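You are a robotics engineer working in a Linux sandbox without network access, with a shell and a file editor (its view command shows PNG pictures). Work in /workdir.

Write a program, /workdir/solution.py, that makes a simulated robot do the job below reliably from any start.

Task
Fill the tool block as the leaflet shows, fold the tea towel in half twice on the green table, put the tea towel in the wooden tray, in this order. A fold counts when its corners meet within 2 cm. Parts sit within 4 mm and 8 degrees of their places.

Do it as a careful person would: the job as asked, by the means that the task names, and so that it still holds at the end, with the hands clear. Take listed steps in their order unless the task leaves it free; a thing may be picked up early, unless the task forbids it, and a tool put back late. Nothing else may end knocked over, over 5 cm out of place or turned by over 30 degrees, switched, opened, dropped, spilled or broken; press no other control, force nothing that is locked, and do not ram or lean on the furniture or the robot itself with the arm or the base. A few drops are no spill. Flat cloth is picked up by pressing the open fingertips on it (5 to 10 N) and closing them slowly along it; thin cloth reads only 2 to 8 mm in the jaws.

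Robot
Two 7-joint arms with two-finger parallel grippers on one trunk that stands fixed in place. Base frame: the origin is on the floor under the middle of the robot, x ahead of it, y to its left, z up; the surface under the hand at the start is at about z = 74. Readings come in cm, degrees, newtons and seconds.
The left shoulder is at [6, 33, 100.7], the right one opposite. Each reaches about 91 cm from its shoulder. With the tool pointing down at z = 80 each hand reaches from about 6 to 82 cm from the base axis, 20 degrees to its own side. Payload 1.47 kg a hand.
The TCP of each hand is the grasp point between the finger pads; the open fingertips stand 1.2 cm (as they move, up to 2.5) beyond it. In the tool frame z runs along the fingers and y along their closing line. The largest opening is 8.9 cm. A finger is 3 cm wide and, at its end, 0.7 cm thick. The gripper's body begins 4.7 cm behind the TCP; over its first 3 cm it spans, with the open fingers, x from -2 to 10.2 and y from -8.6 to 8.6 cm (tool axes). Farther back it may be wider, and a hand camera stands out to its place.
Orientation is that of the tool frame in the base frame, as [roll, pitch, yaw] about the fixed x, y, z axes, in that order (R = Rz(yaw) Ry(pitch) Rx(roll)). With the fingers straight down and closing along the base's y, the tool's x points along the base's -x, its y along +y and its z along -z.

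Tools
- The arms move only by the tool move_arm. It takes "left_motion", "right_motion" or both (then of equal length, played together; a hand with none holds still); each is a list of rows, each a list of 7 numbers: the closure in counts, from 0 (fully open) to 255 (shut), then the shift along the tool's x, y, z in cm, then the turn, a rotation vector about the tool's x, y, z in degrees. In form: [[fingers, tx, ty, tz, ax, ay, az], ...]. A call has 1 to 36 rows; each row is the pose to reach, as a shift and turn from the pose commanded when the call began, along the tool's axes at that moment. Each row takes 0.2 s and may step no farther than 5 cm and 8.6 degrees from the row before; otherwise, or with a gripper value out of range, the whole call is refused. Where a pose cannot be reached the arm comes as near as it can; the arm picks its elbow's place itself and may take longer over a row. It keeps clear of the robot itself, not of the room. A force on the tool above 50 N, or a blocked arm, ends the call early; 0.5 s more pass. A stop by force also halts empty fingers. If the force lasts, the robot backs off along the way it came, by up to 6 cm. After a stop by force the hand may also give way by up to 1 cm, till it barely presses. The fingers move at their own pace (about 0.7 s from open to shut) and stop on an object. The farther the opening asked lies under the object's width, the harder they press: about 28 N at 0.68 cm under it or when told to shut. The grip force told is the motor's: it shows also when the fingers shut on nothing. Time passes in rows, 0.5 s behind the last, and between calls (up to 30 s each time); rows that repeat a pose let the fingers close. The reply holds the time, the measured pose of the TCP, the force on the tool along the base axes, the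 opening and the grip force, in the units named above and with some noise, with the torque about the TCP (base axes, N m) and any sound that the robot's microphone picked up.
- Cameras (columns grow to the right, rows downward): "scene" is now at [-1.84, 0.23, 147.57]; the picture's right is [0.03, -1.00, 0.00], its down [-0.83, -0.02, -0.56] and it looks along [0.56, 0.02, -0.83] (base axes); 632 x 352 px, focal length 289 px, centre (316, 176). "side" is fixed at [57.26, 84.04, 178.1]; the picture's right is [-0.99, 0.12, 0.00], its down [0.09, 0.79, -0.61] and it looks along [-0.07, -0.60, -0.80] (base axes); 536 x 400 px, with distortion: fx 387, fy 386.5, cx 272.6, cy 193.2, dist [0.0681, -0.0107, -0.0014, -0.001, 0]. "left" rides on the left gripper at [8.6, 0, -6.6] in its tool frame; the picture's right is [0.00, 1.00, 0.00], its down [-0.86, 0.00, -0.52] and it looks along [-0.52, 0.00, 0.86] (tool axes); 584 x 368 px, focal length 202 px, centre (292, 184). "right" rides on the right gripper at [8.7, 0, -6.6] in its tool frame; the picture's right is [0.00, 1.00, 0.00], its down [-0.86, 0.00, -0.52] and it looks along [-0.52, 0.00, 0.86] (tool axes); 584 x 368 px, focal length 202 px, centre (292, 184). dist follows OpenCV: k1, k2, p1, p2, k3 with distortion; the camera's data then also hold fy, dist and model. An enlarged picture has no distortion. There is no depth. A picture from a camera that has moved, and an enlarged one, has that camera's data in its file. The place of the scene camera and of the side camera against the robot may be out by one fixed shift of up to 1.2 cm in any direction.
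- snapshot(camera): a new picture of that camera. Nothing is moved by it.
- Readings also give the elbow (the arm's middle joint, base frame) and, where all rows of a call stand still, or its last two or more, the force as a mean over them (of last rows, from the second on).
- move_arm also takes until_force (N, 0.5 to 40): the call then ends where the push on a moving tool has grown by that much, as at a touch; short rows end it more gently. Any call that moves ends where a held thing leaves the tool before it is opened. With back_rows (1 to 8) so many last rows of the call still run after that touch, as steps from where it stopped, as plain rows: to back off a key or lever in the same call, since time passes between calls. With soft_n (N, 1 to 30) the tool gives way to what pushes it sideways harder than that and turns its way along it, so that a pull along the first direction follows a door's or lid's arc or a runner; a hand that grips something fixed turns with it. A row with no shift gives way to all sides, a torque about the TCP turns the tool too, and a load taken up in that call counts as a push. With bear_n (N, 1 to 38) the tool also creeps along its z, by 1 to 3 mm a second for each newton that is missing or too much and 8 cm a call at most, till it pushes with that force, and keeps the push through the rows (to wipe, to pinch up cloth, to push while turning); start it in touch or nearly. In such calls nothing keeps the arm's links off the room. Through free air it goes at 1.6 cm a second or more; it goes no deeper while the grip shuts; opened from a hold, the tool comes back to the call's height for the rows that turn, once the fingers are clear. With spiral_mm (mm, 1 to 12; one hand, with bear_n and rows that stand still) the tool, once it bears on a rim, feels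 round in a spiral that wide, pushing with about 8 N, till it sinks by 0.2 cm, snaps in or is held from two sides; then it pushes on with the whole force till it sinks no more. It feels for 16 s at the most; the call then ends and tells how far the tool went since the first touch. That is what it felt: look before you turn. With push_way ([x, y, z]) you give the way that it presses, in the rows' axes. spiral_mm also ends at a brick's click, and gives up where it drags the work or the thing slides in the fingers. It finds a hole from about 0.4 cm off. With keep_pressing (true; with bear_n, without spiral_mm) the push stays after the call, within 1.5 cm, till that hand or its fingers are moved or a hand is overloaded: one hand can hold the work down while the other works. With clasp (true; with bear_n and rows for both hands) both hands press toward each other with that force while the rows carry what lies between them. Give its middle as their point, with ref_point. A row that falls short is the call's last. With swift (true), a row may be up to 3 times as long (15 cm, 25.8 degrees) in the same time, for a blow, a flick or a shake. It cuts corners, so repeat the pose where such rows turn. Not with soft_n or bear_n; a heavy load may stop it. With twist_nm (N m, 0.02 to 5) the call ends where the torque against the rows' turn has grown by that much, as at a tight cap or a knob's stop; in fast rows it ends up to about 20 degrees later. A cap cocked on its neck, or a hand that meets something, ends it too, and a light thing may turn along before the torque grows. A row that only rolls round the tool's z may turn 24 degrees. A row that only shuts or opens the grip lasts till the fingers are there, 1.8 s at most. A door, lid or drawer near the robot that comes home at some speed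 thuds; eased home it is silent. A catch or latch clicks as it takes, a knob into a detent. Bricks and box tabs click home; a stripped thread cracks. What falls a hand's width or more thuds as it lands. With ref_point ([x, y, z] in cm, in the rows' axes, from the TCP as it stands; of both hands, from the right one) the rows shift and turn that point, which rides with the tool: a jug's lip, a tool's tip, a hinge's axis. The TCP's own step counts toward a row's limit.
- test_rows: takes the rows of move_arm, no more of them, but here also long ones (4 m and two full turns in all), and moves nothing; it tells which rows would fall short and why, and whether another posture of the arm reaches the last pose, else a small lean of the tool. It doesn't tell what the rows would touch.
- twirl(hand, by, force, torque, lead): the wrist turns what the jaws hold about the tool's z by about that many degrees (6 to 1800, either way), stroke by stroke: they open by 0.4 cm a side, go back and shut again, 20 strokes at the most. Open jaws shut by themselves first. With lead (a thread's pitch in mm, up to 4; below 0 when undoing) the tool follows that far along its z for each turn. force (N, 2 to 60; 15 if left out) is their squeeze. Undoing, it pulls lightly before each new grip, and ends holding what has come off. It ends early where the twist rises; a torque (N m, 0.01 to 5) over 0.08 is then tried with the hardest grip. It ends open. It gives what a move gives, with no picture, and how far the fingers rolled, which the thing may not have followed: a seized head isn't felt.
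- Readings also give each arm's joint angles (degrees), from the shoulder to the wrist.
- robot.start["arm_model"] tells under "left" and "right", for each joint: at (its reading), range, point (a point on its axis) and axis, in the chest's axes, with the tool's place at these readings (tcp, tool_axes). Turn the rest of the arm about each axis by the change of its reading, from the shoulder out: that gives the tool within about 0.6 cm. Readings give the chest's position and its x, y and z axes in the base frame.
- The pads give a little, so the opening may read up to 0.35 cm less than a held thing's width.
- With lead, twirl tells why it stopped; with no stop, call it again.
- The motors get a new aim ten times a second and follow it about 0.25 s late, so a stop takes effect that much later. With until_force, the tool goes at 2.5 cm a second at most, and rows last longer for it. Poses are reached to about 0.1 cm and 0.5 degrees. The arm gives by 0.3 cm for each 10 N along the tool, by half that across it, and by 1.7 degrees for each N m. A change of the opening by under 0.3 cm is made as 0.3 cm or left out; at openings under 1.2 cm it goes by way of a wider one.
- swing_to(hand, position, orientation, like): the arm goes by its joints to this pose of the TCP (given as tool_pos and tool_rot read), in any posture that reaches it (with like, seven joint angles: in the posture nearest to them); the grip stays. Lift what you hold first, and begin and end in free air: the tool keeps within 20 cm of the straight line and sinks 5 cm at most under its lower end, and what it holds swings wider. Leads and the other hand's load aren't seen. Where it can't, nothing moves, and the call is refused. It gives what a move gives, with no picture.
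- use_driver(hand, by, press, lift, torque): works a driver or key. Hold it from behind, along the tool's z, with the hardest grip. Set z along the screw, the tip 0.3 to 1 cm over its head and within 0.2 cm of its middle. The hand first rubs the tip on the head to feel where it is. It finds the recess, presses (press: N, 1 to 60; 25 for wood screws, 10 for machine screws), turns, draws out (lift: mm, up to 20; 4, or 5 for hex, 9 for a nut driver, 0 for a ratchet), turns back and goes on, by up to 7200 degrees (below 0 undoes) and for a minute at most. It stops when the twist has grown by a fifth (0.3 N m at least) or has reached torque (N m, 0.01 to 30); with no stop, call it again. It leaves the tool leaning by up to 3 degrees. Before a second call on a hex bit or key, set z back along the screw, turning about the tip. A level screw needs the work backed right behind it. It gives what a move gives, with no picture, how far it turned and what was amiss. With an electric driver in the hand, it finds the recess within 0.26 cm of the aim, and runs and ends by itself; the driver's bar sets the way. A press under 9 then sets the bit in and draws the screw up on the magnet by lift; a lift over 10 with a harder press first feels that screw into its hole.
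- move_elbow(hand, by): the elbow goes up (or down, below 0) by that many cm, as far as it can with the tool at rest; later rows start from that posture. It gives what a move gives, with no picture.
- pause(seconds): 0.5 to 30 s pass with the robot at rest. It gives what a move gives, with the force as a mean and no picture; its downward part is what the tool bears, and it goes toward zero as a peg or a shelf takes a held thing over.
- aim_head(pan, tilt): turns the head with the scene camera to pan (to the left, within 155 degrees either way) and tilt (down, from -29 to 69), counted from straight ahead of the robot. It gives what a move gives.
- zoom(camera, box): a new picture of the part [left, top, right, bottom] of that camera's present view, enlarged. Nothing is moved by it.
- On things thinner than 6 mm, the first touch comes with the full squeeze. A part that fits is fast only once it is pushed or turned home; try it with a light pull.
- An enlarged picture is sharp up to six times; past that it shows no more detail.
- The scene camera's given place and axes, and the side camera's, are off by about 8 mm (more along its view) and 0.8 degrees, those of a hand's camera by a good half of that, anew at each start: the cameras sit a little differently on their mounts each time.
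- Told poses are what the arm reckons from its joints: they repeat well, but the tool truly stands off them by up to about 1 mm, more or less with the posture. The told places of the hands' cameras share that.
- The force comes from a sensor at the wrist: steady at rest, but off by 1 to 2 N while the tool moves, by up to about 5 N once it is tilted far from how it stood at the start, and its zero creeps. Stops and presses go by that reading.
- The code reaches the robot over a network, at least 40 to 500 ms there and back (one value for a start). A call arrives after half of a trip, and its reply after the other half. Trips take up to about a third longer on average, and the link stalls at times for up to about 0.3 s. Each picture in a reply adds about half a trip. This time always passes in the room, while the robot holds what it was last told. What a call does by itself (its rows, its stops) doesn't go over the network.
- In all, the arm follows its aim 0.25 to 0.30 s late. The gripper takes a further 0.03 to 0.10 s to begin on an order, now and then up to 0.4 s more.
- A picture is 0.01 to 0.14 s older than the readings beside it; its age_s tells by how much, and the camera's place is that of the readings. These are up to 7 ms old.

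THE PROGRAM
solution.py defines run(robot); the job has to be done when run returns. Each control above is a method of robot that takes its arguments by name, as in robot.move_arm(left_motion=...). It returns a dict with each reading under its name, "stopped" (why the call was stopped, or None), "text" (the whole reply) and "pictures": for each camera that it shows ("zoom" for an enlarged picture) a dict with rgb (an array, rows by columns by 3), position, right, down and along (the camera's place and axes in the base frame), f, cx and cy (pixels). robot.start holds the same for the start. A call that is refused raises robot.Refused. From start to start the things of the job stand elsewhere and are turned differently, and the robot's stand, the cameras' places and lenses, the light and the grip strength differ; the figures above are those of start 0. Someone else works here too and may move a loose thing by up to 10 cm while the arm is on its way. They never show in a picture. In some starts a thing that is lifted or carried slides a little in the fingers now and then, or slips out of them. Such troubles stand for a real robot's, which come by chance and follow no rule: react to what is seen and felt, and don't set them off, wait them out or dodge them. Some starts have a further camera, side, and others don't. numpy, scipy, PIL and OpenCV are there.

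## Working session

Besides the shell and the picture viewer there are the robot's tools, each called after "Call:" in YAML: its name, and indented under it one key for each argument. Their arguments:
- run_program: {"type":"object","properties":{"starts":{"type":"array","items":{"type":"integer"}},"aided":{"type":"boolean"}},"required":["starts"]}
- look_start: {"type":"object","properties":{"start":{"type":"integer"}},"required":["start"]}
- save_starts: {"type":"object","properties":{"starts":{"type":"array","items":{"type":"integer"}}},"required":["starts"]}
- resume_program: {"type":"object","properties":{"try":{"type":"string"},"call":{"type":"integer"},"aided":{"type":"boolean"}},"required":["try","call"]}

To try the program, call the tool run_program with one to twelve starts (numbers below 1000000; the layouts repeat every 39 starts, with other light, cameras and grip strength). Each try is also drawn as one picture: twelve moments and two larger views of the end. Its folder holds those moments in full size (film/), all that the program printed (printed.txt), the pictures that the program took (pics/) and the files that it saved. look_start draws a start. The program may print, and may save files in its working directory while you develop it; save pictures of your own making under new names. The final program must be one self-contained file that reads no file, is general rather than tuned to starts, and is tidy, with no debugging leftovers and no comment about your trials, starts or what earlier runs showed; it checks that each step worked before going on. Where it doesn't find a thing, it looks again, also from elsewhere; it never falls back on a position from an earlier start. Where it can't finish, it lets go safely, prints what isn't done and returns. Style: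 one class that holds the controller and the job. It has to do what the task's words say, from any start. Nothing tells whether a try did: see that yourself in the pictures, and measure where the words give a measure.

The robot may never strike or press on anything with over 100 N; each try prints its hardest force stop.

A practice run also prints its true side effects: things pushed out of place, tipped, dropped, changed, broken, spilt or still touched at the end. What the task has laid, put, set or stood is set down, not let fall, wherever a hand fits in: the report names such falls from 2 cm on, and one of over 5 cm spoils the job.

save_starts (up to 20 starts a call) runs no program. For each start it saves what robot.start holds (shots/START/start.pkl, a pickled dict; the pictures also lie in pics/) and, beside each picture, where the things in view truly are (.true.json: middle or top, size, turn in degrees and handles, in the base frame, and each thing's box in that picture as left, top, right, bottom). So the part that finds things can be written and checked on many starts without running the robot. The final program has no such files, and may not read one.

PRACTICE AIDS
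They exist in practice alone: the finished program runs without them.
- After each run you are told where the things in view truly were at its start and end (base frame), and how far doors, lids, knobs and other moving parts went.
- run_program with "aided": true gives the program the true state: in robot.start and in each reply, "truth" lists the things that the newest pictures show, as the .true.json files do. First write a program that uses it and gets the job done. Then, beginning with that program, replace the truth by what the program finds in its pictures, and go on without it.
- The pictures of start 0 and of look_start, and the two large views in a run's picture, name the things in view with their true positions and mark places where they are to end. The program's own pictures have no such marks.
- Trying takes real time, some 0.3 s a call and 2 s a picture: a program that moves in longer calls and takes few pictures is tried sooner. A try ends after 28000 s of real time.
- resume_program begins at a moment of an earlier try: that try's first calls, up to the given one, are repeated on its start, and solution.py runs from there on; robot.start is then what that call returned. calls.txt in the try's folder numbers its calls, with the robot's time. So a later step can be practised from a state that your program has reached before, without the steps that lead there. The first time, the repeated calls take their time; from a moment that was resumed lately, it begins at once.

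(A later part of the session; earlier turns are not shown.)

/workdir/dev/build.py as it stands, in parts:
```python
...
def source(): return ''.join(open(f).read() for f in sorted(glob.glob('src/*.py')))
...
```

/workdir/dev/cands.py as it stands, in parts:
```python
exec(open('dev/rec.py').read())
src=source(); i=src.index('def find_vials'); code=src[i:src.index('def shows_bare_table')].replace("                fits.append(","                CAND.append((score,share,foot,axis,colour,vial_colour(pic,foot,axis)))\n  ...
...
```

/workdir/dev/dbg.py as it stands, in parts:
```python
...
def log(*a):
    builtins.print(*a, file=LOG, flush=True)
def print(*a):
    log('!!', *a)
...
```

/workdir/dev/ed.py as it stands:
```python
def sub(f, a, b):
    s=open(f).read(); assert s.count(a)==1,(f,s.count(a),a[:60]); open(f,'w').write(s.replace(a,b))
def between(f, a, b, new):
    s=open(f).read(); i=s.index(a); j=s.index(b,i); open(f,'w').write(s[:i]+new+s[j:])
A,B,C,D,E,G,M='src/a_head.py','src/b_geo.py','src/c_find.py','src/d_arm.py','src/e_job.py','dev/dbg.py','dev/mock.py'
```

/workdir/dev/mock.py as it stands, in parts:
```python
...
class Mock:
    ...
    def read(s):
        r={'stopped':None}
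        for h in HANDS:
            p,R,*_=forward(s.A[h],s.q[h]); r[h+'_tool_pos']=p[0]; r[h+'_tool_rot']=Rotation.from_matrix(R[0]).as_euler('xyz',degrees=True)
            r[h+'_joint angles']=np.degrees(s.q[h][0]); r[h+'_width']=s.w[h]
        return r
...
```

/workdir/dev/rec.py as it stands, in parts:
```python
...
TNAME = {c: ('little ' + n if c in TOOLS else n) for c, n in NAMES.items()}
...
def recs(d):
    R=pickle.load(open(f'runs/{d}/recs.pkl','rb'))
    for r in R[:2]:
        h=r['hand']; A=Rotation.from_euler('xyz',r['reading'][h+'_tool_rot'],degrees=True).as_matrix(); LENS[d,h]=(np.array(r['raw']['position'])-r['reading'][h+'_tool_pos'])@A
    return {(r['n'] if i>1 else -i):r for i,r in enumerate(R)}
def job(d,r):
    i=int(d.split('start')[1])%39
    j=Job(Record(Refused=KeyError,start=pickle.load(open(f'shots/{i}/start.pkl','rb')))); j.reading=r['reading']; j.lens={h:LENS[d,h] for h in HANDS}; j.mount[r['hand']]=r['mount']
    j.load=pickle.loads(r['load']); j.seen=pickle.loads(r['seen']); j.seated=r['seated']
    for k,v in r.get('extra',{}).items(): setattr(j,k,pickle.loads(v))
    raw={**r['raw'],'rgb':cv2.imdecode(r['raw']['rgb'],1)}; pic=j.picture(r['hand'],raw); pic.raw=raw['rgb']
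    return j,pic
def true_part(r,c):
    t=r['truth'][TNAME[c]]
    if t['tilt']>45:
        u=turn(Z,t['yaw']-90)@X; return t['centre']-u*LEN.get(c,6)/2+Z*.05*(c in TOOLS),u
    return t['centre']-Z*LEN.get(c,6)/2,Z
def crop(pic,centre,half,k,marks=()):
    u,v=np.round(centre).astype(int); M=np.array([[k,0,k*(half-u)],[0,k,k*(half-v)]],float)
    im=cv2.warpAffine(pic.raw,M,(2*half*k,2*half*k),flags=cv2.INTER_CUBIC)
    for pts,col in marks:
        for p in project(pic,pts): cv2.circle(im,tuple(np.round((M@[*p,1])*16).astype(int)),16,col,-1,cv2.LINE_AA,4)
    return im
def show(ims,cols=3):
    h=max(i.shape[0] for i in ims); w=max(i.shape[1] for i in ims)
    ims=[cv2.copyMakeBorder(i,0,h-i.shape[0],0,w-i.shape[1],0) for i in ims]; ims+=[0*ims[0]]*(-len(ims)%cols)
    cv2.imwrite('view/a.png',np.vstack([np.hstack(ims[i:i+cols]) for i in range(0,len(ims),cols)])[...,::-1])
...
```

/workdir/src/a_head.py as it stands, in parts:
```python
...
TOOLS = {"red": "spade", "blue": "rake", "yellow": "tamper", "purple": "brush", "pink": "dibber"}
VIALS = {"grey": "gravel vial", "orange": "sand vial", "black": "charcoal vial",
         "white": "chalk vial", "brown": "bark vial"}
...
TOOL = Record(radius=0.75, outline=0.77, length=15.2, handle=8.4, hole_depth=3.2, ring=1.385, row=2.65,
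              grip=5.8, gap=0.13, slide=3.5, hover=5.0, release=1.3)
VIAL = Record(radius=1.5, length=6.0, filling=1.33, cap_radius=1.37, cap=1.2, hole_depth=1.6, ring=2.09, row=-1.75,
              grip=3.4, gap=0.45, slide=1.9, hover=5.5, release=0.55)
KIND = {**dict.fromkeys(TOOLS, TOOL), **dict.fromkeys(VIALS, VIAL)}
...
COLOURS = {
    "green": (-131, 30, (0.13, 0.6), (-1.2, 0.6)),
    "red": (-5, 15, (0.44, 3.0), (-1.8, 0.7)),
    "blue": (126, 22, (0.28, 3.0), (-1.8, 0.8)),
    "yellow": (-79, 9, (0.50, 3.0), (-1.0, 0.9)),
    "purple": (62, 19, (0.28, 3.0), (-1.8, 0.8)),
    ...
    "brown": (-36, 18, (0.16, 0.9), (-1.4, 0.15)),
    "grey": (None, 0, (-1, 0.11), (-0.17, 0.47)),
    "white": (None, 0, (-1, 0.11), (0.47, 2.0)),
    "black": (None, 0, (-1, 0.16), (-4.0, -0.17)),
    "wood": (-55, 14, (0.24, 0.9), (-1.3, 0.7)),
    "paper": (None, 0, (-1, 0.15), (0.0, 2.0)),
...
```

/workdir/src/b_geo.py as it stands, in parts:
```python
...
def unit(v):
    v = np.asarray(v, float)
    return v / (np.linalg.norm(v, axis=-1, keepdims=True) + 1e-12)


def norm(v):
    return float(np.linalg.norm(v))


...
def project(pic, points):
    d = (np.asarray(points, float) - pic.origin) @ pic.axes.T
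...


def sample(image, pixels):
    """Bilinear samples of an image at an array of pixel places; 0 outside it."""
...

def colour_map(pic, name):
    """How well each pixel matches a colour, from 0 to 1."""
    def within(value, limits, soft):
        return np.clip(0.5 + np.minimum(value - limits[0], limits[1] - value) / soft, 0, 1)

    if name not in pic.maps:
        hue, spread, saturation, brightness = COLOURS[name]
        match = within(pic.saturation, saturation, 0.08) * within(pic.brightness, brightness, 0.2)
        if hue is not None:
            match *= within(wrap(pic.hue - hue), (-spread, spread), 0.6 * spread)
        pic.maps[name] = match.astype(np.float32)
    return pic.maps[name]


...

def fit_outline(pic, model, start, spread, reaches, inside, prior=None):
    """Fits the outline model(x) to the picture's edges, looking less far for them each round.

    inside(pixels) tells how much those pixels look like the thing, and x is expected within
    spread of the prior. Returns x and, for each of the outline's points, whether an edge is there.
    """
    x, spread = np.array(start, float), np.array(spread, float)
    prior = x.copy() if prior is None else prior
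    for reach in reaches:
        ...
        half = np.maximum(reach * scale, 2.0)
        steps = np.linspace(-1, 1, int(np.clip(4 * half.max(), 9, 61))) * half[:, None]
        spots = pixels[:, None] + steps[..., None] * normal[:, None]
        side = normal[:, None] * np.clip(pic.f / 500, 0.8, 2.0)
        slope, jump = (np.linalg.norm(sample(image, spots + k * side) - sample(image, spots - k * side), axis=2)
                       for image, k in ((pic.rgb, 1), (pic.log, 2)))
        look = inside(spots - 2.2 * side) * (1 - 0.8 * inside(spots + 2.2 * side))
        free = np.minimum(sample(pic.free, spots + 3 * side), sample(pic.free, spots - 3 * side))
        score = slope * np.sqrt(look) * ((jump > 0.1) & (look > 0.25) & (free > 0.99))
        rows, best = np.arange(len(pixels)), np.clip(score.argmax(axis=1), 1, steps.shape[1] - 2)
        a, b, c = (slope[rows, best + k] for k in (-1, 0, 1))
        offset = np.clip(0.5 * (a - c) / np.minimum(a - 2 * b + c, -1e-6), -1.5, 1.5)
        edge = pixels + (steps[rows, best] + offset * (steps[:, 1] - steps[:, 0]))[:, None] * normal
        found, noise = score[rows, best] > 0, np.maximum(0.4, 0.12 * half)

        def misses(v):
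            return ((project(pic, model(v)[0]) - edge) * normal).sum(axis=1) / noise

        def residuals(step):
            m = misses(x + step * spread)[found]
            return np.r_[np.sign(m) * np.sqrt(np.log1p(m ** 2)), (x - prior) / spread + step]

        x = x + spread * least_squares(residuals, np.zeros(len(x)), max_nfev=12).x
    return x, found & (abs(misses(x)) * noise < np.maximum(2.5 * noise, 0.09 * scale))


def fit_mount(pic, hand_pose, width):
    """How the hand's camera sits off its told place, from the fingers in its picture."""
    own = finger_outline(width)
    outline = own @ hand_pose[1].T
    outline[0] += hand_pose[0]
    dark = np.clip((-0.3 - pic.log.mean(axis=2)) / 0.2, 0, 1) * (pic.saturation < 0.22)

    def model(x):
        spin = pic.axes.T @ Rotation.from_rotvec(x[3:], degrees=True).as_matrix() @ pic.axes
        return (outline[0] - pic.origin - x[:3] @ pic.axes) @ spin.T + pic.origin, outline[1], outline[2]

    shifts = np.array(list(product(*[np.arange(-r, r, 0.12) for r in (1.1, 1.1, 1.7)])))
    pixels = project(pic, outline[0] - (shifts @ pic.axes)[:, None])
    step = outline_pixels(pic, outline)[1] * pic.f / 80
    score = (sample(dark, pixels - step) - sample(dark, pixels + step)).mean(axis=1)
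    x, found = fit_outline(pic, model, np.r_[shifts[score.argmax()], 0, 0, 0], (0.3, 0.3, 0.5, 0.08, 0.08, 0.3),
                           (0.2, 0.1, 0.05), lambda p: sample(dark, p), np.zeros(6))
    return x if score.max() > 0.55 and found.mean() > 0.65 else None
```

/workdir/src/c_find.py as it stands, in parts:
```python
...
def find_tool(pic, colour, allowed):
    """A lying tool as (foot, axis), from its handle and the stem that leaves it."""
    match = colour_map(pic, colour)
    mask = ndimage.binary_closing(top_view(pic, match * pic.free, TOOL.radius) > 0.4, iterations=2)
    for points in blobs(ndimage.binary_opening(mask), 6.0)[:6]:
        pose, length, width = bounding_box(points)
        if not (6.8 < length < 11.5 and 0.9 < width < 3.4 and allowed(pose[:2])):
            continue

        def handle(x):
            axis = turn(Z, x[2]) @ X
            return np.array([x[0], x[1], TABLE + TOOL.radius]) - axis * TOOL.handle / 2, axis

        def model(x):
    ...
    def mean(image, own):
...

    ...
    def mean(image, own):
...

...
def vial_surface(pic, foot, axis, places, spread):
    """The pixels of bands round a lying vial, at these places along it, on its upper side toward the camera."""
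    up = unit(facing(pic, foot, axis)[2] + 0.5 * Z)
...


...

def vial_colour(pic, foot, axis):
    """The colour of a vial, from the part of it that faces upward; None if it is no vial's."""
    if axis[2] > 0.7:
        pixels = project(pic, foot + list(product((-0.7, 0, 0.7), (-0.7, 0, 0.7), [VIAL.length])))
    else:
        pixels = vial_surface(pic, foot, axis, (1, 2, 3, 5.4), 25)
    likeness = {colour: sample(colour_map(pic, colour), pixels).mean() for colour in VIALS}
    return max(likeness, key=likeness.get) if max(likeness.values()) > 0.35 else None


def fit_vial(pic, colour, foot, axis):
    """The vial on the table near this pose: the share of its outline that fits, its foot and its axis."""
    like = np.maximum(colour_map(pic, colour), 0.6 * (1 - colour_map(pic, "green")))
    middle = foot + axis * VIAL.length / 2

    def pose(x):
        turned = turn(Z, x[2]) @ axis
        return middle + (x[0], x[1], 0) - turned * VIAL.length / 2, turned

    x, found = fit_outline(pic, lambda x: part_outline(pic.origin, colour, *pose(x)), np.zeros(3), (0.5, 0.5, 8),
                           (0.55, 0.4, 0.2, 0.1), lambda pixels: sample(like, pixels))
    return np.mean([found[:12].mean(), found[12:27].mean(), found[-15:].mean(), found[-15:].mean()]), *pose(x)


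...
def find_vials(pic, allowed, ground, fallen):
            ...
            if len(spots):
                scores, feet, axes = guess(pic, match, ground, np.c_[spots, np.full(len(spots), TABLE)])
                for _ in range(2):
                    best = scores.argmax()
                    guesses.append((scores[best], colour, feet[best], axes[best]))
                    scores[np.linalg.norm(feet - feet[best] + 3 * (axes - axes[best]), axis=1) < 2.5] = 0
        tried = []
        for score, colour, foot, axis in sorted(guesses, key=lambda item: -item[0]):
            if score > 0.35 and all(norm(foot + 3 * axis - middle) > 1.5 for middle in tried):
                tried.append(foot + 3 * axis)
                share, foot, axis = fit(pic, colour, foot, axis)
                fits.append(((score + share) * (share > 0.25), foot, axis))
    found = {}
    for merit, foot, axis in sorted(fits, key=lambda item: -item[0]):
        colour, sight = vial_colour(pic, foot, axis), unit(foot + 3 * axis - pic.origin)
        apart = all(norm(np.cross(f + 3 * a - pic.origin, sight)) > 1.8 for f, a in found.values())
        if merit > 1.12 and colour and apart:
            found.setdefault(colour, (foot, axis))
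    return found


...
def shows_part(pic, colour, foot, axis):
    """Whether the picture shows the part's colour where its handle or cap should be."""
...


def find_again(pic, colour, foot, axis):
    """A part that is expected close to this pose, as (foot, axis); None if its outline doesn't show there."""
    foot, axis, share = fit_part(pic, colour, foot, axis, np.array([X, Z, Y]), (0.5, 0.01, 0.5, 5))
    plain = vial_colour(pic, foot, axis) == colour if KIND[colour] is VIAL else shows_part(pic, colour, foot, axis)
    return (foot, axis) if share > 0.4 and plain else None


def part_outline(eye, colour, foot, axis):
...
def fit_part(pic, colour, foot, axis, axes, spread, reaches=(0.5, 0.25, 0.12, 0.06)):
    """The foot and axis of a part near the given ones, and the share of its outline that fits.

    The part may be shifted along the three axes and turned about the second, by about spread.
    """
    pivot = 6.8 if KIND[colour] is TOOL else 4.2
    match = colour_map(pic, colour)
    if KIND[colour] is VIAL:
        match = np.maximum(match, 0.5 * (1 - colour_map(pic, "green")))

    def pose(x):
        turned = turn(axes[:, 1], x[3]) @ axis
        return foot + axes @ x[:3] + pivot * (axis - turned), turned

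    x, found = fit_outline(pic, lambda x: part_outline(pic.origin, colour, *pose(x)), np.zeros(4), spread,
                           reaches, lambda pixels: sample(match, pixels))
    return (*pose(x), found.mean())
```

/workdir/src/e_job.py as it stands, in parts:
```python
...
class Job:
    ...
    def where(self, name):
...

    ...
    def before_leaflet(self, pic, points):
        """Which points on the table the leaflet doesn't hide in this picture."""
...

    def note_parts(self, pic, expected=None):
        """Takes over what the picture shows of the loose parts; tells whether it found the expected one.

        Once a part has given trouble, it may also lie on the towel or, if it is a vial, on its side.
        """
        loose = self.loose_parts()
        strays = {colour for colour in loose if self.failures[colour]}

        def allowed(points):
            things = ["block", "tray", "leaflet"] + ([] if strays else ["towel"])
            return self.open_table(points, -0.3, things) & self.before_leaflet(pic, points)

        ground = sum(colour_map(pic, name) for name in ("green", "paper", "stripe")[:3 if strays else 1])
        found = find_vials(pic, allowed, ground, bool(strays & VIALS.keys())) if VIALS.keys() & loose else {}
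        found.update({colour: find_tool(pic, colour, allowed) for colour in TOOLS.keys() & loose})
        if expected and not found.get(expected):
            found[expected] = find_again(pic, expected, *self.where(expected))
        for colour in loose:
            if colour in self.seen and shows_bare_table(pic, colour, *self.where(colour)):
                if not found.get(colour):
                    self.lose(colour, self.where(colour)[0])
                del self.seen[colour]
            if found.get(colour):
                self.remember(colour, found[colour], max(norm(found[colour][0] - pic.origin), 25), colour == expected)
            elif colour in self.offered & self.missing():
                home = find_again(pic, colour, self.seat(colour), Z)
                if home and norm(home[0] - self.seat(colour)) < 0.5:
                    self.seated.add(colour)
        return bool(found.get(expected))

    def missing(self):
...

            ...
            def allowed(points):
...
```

View /workdir/view/a.png

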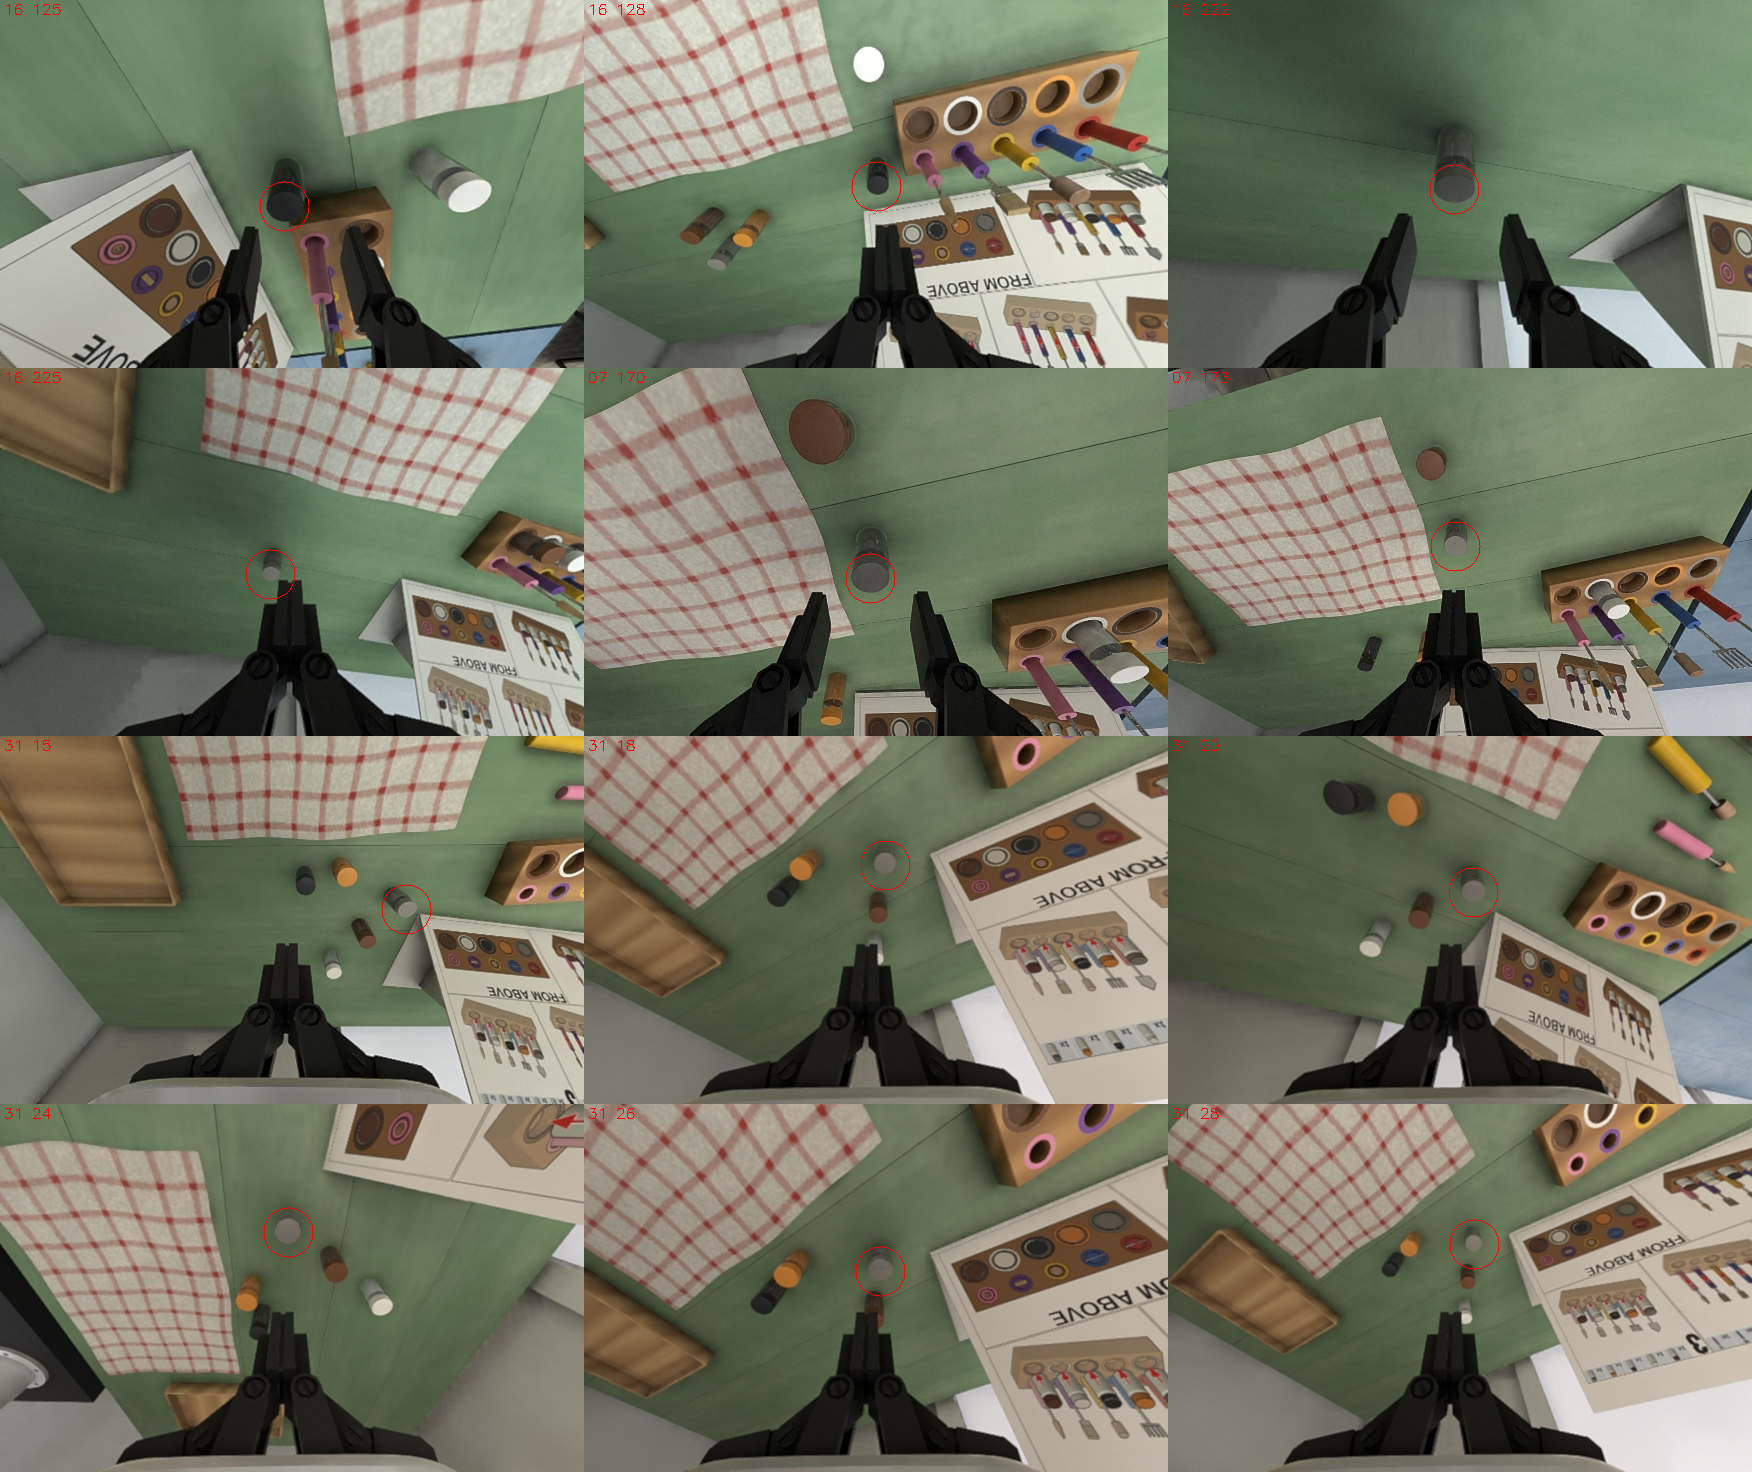

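View /workdir/view/a.png

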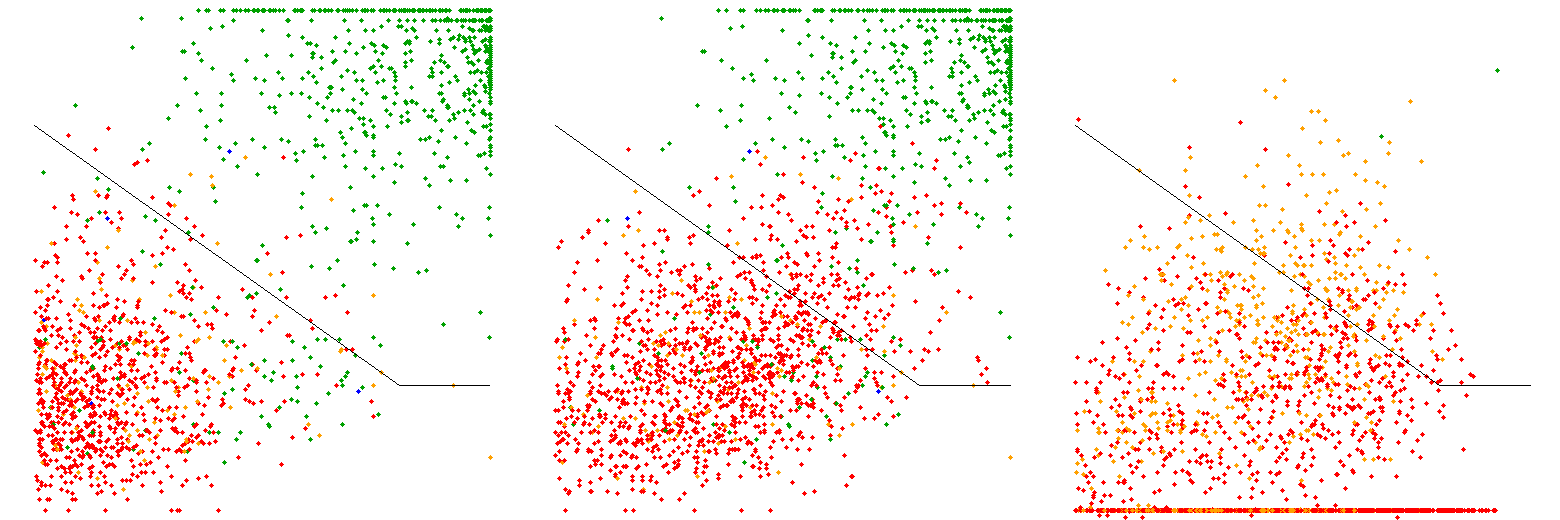

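```bash
cd /workdir && cat > /tmp/r2.py <<'E'
exec(open('dev/rec.py').read())
from collections import Counter
R=pickle.load(open('/tmp/cands0.pkl','rb'))+pickle.load(open('/tmp/cands1.pkl','rb'))
ok=lambda r:r['share']>.25 and r['score']+r['share']>1.12
T=[r for r in R if not r['stray'] and r['true'] and r['dist']<45]
print(len(T),Counter((r['true'],ok(r)) for r in T))
print(Counter((r['d'][-2:]) for r in T if not ok(r) and r['true']=='grey'))
for s in (0,1):
  for up in (True,False):
    F=[r for r in R if r['stray']==s and r['up']==up and not r['true'] and ok(r) and r['c1'] and r['near']>4]
    print(s,up,len(F),Counter(r['c1'] for r in F))
F=[r for r in R if not r['stray'] and not r['true'] and ok(r) and r['c1']][:24]
M=[r for r in T if not ok(r)][::4][:24]
ims=[];C={}
for r in F+M:
    if r['d'] not in C: C[r['d']]=recs(r['d'])
    j,pic=job(r['d'],C[r['d']][r['n']]); im=crop(pic,project(pic,r['foot']+4*Z),32,3,[(part_outline(pic.origin,'grey',r['foot'],Z)[0],(255,0,0))])
    cv2.putText(im,f"{r['c1']} {r['score']:.2f} {r['share']:.2f}",(2,12),0,.45,(255,255,0),1); ims.append(im)
show(ims,8)
E
python /tmp/r2.py
```

```text
476 Counter({('brown', np.True_): 94, ('orange', np.True_): 93, ('black', np.True_): 84, ('white', np.True_): 77, ('grey', np.True_): 61, ('grey', np.False_): 36, ('white', np.False_): 15, ('black', np.False_): 11, ('brown', np.False_): 3, ('orange', np.False_): 2})
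Counter({'07': 9, '31': 9, '26': 4, '18': 4, '16': 3, '09': 2, '30': 2, '02': 1, '12': 1, '37': 1})
0 True 24 Counter({'grey': 7, 'brown': 6, 'black': 5, 'white': 5, 'orange': 1})
0 False 0 Counter()
1 True 206 Counter({'white': 84, 'black': 45, 'grey': 34, 'brown': 28, 'orange': 15})
1 False 96 Counter({'white': 54, 'brown': 19, 'grey': 17, 'orange': 4, 'black': 2})
```

View /workdir/view/a.png

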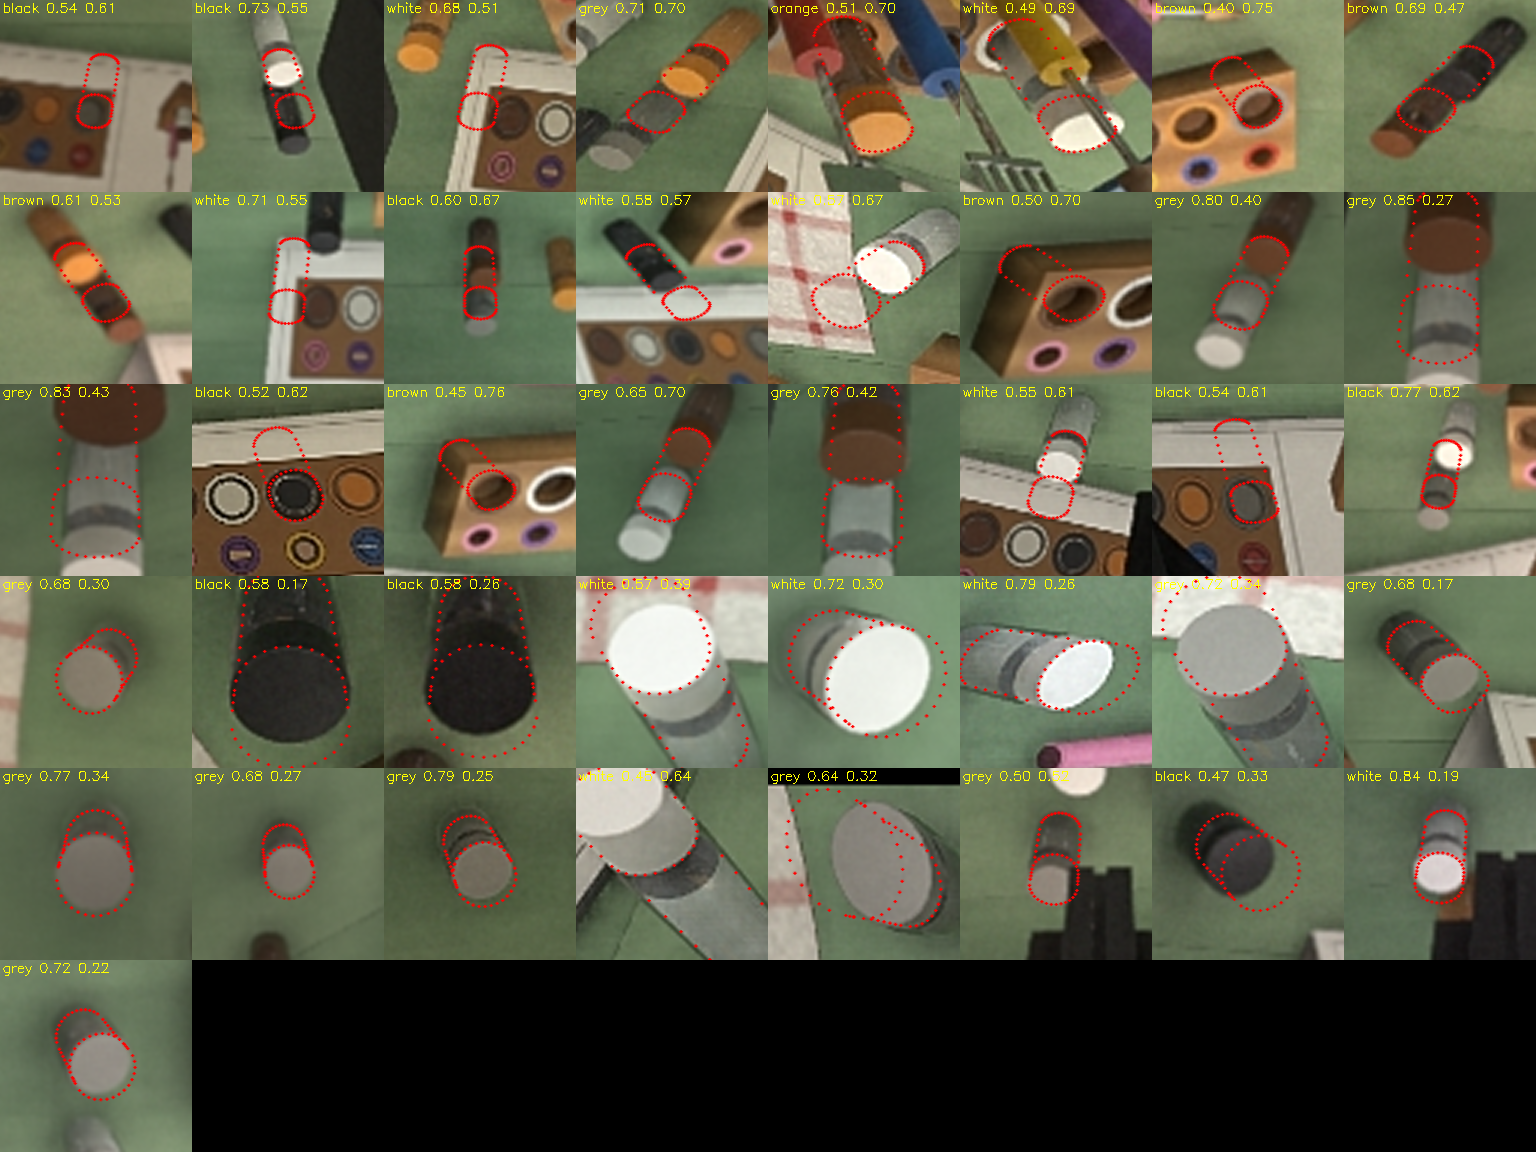

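```bash
cd /workdir && cat > /tmp/r2.py <<'E'
exec(open('dev/rec.py').read())
R=pickle.load(open('/tmp/cands0.pkl','rb'))+pickle.load(open('/tmp/cands1.pkl','rb'))
ok=lambda r:r['share']>.25 and r['score']+r['share']>1.12
M=[r for r in R if not r['stray'] and r['true']=='grey' and r['dist']<45 and not ok(r)]
F=[r for r in R if not r['stray'] and not r['true'] and r['c1'] and r['near']>4 and r['score']>.52][::3]
print(len(M),len(F))
C={};P={}
for r in M+F:
    if r['d'] not in C: C[r['d']]=recs(r['d'])
    if (r['d'],r['n']) not in P: P[r['d'],r['n']]=job(r['d'],C[r['d']][r['n']])[1]
    r['pic']=P[r['d'],r['n']]
for r in M: r['foot']=true_part(C[r['d']][r['n']],'grey')[0]+(.2,-.2,0); r['c0']='grey'
src=source(); i=src.index('def fit_outline'); code=src[i:src.index('def fit_mount')]
for name,c in dict(base=code,j06=code.replace('jump > 0.1','jump > 0.06'),j04=code.replace('jump > 0.1','jump > 0.04'),
   look=code.replace('look > 0.25','look > 0.15'),tol=code.replace('2.5 * noise','3.5 * noise'),j06look=code.replace('jump > 0.1','jump > 0.06').replace('look > 0.25','look > 0.15')).items():
    exec(c)
    out=[np.array([fit_vial(r['pic'],r['c0'],r['foot'],Z)[0] for r in S]) for S in (M,F)]
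    print(name,[np.percentile(o,[10,30,50,70,90]) for o in out],[(o+[r['score'] for r in S]>1.12).mean().round(2) for o,S in zip(out,(M,F))])
E
time python /tmp/r2.py
```

```text
36 67
base [array([0.14, 0.22, 0.32, 0.6 , 0.72]), array([0.09, 0.19, 0.25, 0.36, 0.49])] [np.float64(0.33), np.float64(0.06)]
j06 [array([0.15, 0.22, 0.32, 0.64, 0.72]), array([0.12, 0.21, 0.25, 0.35, 0.5 ])] [np.float64(0.33), np.float64(0.07)]
j04 [array([0.16, 0.22, 0.3 , 0.63, 0.72]), array([0.14, 0.19, 0.26, 0.37, 0.51])] [np.float64(0.36), np.float64(0.07)]
look [array([0.15, 0.26, 0.55, 0.7 , 0.83]), array([0.13, 0.2 , 0.27, 0.35, 0.49])] [np.float64(0.44), np.float64(0.06)]
tol [array([0.17, 0.31, 0.43, 0.64, 0.74]), array([0.11, 0.25, 0.32, 0.46, 0.62])] [np.float64(0.44), np.float64(0.21)]
j06look [array([0.17, 0.22, 0.36, 0.72, 0.82]), array([0.15, 0.22, 0.3 , 0.36, 0.51])] [np.float64(0.39), np.float64(0.07)]
real	1m25.693s
user	1m23.132s
sys	0m2.680s
```

```bash
cd /workdir && python - <<'E'
s=open('/tmp/r2.py').read(); i=s.index('src=source()')
open('/tmp/r2.py','w').write(s[:i]+'''
src=source(); i=src.index('def fit_outline'); code=src[i:src.index('def fit_mount')]; i=src.index('def fit_vial'); code+=src[i:src.index('def fit_lying_vial')]
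L='like = np.maximum(colour_map(pic, colour), 0.6 * (1 - colour_map(pic, "green")))'
pale=code.replace(L,L+'; like=np.maximum(like,np.clip((0.25-pic.saturation)/0.15,0,.8))')
pale2=code.replace(L,L+'; like=np.maximum(like,np.clip((0.27-pic.saturation)/0.12,0,.7))')
for name,c in dict(pale=pale,pale2=pale2,off3=code.replace('2.2 * side','3.0 * side'),paleoff=pale.replace('2.2 * side','3.0 * side'),palelook=pale.replace('look > 0.25','look > 0.15'),
  palej=pale.replace('jump > 0.1','jump > 0.07'),slope=pale.replace('(pic.rgb, 1)','(pic.rgb, 1.5)')).items():
    exec(c)
    out=[np.array([fit_vial(r['pic'],r['c0'],r['foot'],Z)[0] for r in S]) for S in (M,F)]
    print(name,[np.percentile(o,[10,30,50,70,90]) for o in out],[(o+[r['score'] for r in S]>1.12).mean().round(2) for o,S in zip(out,(M,F))])
''')
E
OMP_NUM_THREADS=1 python /tmp/r2.py
```

```text
36 67
pale [array([0.29, 0.69, 0.78, 0.85, 0.89]), array([0.1 , 0.2 , 0.27, 0.36, 0.48])] [np.float64(0.78), np.float64(0.06)]
pale2 [array([0.31, 0.74, 0.81, 0.85, 0.92]), array([0.12, 0.22, 0.28, 0.38, 0.48])] [np.float64(0.83), np.float64(0.07)]
off3 [array([0.14, 0.24, 0.41, 0.68, 0.76]), array([0.1 , 0.2 , 0.26, 0.36, 0.51])] [np.float64(0.44), np.float64(0.1)]
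paleoff [array([0.23, 0.7 , 0.78, 0.84, 0.9 ]), array([0.11, 0.2 , 0.27, 0.36, 0.48])] [np.float64(0.78), np.float64(0.1)]
palelook [array([0.27, 0.7 , 0.81, 0.85, 0.9 ]), array([0.13, 0.23, 0.3 , 0.36, 0.51])] [np.float64(0.78), np.float64(0.04)]
palej [array([0.26, 0.69, 0.8 , 0.85, 0.89]), array([0.12, 0.2 , 0.27, 0.38, 0.49])] [np.float64(0.78), np.float64(0.07)]
slope [array([0.28, 0.68, 0.77, 0.83, 0.89]), array([0.11, 0.19, 0.28, 0.38, 0.51])] [np.float64(0.78), np.float64(0.09)]
```

```bash
cd /workdir && cat > /tmp/e1.py <<'E'
exec(open('dev/ed.py').read())
sub(A,'''    "grey": (None, 0, (-1, 0.11), (-0.17, 0.47)),''','''    "grey": (None, 0, (-1, 0.11), (-0.24, 0.5)),''')
sub(A,'(-1, 0.11), (0.47, 2.0)),','(-1, 0.11), (0.5, 2.0)),')
sub(A,'''(-4.0, -0.17)),
''','''(-4.0, -0.24)),
    "colourless": (None, 0, (-1, 0.22), (-4.0, 2.0)),
''')
sub(C,'''def fit_vial(pic, colour, foot, axis):
    """The vial on the table near this pose: the share of its outline that fits, its foot and its axis."""
    like = np.maximum(colour_map(pic, colour), 0.6 * (1 - colour_map(pic, "green")))
    middle = foot + axis * VIAL.length / 2
''','''def likeness(pic, colour):
    """How well each pixel matches a part; a vial's glass may look like anything but the table."""
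    if KIND[colour] is TOOL:
        return colour_map(pic, colour)
    glass = np.maximum(0.7 * colour_map(pic, "colourless"), 0.55 * (1 - colour_map(pic, "green")))
    return np.maximum(colour_map(pic, colour), glass)


def fit_vial(pic, colour, foot, axis):
    """The vial on the table near this pose: the share of its outline that fits, its foot and its axis."""
    middle = foot + axis * VIAL.length / 2
''')
sub(C,'(0.55, 0.4, 0.2, 0.1), lambda pixels: sample(like, pixels))','(0.55, 0.4, 0.2, 0.1), partial(sample, likeness(pic, colour)))')
sub(C,'''    match = colour_map(pic, colour)
    if KIND[colour] is VIAL:
        match = np.maximum(match, 0.5 * (1 - colour_map(pic, "green")))
''','')
sub(C,'reaches, lambda pixels: sample(match, pixels))\n    return (*pose(x), found.mean())','reaches, partial(sample, likeness(pic, colour)))\n    return (*pose(x), found.mean())')
between(C,'def vial_colour(','def likeness(','''def vial_colours(pic, foot, axis, shade=0.0):
    """The vials' colours that match this one's upper side, best first, with so much more shade or glare allowed."""
    if axis[2] > 0.7:
        pixels = project(pic, foot + list(product((-0.7, 0, 0.7), (-0.7, 0, 0.7), [VIAL.length])))
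    else:
        pixels = vial_surface(pic, foot, axis, (1, 2, 3, 5.4), 25)
    matches = {colour: sample(colour_map(pic, colour, shade), pixels).mean() for colour in VIALS}
    return sorted((colour for colour in VIALS if matches[colour] > 0.35), key=matches.get, reverse=True)


''')
sub(C,'''        colour, sight = vial_colour(pic, foot, axis), unit(foot + 3 * axis - pic.origin)
''','''        colours, sight = vial_colours(pic, foot, axis), unit(foot + 3 * axis - pic.origin)
''')
sub(C,'''        if merit > 1.12 and colour and apart:
            found.setdefault(colour, (foot, axis))''','''        if merit > 1.2 and colours and apart:
            found.setdefault(colours[0], (foot, axis))''')
sub(C,'''            if score > 0.35 and all(norm(foot + 3 * axis - middle) > 1.5 for middle in tried):
                tried.append(foot + 3 * axis)
''','''            if score > 0.4 and all(norm(foot + 3 * axis - middle) > 0.6 for middle in tried):
                tried.append(foot + 3 * axis)
''')
sub(C,'fits.append(((score + share) * (share > 0.25), foot, axis))','fits.append(((score + share) * (share > 0.3), foot, axis))')
sub(C,'''    plain = vial_colour(pic, foot, axis) == colour if KIND[colour] is VIAL else shows_part(pic, colour, foot, axis)
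''','''    plain = colour in vial_colours(pic, foot, axis, 0.25) if colour in VIALS else shows_part(pic, colour, foot, axis)
''')
sub(B,'''def colour_map(pic, name):
    """How well each pixel matches a colour, from 0 to 1."""''','''def colour_map(pic, name, shade=0.0):
    """How well each pixel matches a colour, from 0 to 1; shade widens its range of brightness."""''')
sub(B,'    if name not in pic.maps:','    if (name, shade) not in pic.maps:')
sub(B,'''        match = within(pic.saturation, saturation, 0.08) * within(pic.brightness, brightness, 0.2)
''','''        match = within(pic.saturation, saturation, 0.08)
        match *= within(pic.brightness, np.add(brightness, (-shade, shade)), 0.2)
''')
sub(B,'''        pic.maps[name] = match.astype(np.float32)
    return pic.maps[name]''','''        pic.maps[name, shade] = match.astype(np.float32)
    return pic.maps[name, shade]''')
sub(E,'''        ground = sum(colour_map(pic, name) for name in ("green", "paper", "stripe")[:3 if strays else 1])
''','''        ground = colour_map(pic, "green") + 0.5 * bool(strays) * (colour_map(pic, "paper") + colour_map(pic, "stripe"))
''')
sub(E,'''        if expected and not found.get(expected):
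            found[expected] = find_again(pic, expected, *self.where(expected))
''','''        if expected:
            found = {colour: part for colour, part in found.items() if part and self.is_credible(colour, part[0])}
            found[expected] = found.get(expected) or find_again(pic, expected, *self.where(expected))
''')
sub(E,'''    def note_parts(self, pic, expected=None):''','''    def is_credible(self, colour, foot):
        """Whether to believe a close view of a part; in the hand's shade the grey vials look alike."""
        known = self.seen.keys() & VIALS.keys() - self.missing()
        here = {other for other in known if norm(self.where(other)[0] - foot) < 2.5}
        return COLOURS[colour][0] is not None or colour in here or not (here or colour in known)

    def note_parts(self, pic, expected=None):''')
E
python /tmp/e1.py; grep -n "vial_colour\b\|pic.maps\|\.maps" src/*.py; cat > dev/vtest.py <<'E'
exec(open('dev/rec.py').read())
import re
part=int(sys.argv[1]); out=[]
for d in sorted(sum([glob.glob(f'runs/{k}_*') for k in sys.argv[2:]],[]))[part::2]:
    d=d[5:]; R=recs(d); L=open(f'runs/{d}/log.txt').read()
    picks=[(int(a),c) for a,c in re.findall(r'\[(\d+) p\d+ t\d+\] pick (\w+)',L)]
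    hover={min(k for k in R if k>a):c for a,c in picks}
    for n,r in R.items():
        if any(pickle.loads(r['load']).values()) or not VIALS.keys()-r['seated']: continue
        exp=hover.get(n)
        if exp in TOOLS: continue
        j,pic=job(d,r)
        T={c:true_part(r,c) for c in VIALS if TNAME[c] in r['truth']}
        if exp:
            if T[exp][1][2]<.5: j.failures[exp]=1
            ok=j.note_parts(pic,exp)
            e=j.where(exp)[0]-T[exp][0] if ok else None
            out.append(('hover',d,n,exp,e))
            if not ok or norm(e)>.3: print('HOVER',d,n,exp,e)
        else:
            j.seen={k:v for k,v in j.seen.items() if k not in KIND}; j.note_parts(pic)
            for c in VIALS.keys()-r['seated']:
                if c not in T: continue
                f=T[c][0]; vis=sample(pic.free,project(pic,f+np.array([(1,1,6),(-1,-1,6),(1,-1,0),(-1,1,0)]))).min()>.99 and norm(f-pic.origin)<50 and j.before_leaflet(pic,f[None])[0]
                e=norm(j.where(c)[0]-f) if c in j.seen else None
                out.append(('far',d,n,c,e,vis))
                if e and e>2: print('FALSE',d,n,c,j.where(c)[0],f,vis)
H=[o for o in out if o[0]=='hover']; F=[o for o in out if o[0]=='far' and o[5]]
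print('hover',len(H),sum(o[4] is None for o in H),np.percentile([norm(o[4]) for o in H if o[4] is not None],[50,90,100]))
print('far',len(F),Counter(o[3] for o in F if o[4] is None))
E
time (OMP_NUM_THREADS=1 OPENBLAS_NUM_THREADS=1 python dev/vtest.py 0 071 > /tmp/v0 & OMP_NUM_THREADS=1 OPENBLAS_NUM_THREADS=1 python dev/vtest.py 1 071 > /tmp/v1; wait); cat /tmp/v0 /tmp/v1
```

```text
src/b_geo.py:212:    if (name, shade) not in pic.maps:
src/b_geo.py:218:        pic.maps[name, shade] = match.astype(np.float32)
src/b_geo.py:219:    return pic.maps[name, shade]
HOVER 071_start27309 208 white [-0.21  0.4   0.  ]
HOVER 071_start27316 125 black None
FALSE 071_start27331 12 grey [71.3 -8.  74. ] [61.7 -0.4 74. ] True
hover 38 1 [0.1  0.22 0.45]
far 113 Counter({'grey': 4, 'white': 2, 'black': 2})
hover 35 0 [0.1  0.17 0.25]
far 91 Counter({'white': 6, 'grey': 5})
real	1m27.446s
user	2m46.407s
sys	0m1.365s
```

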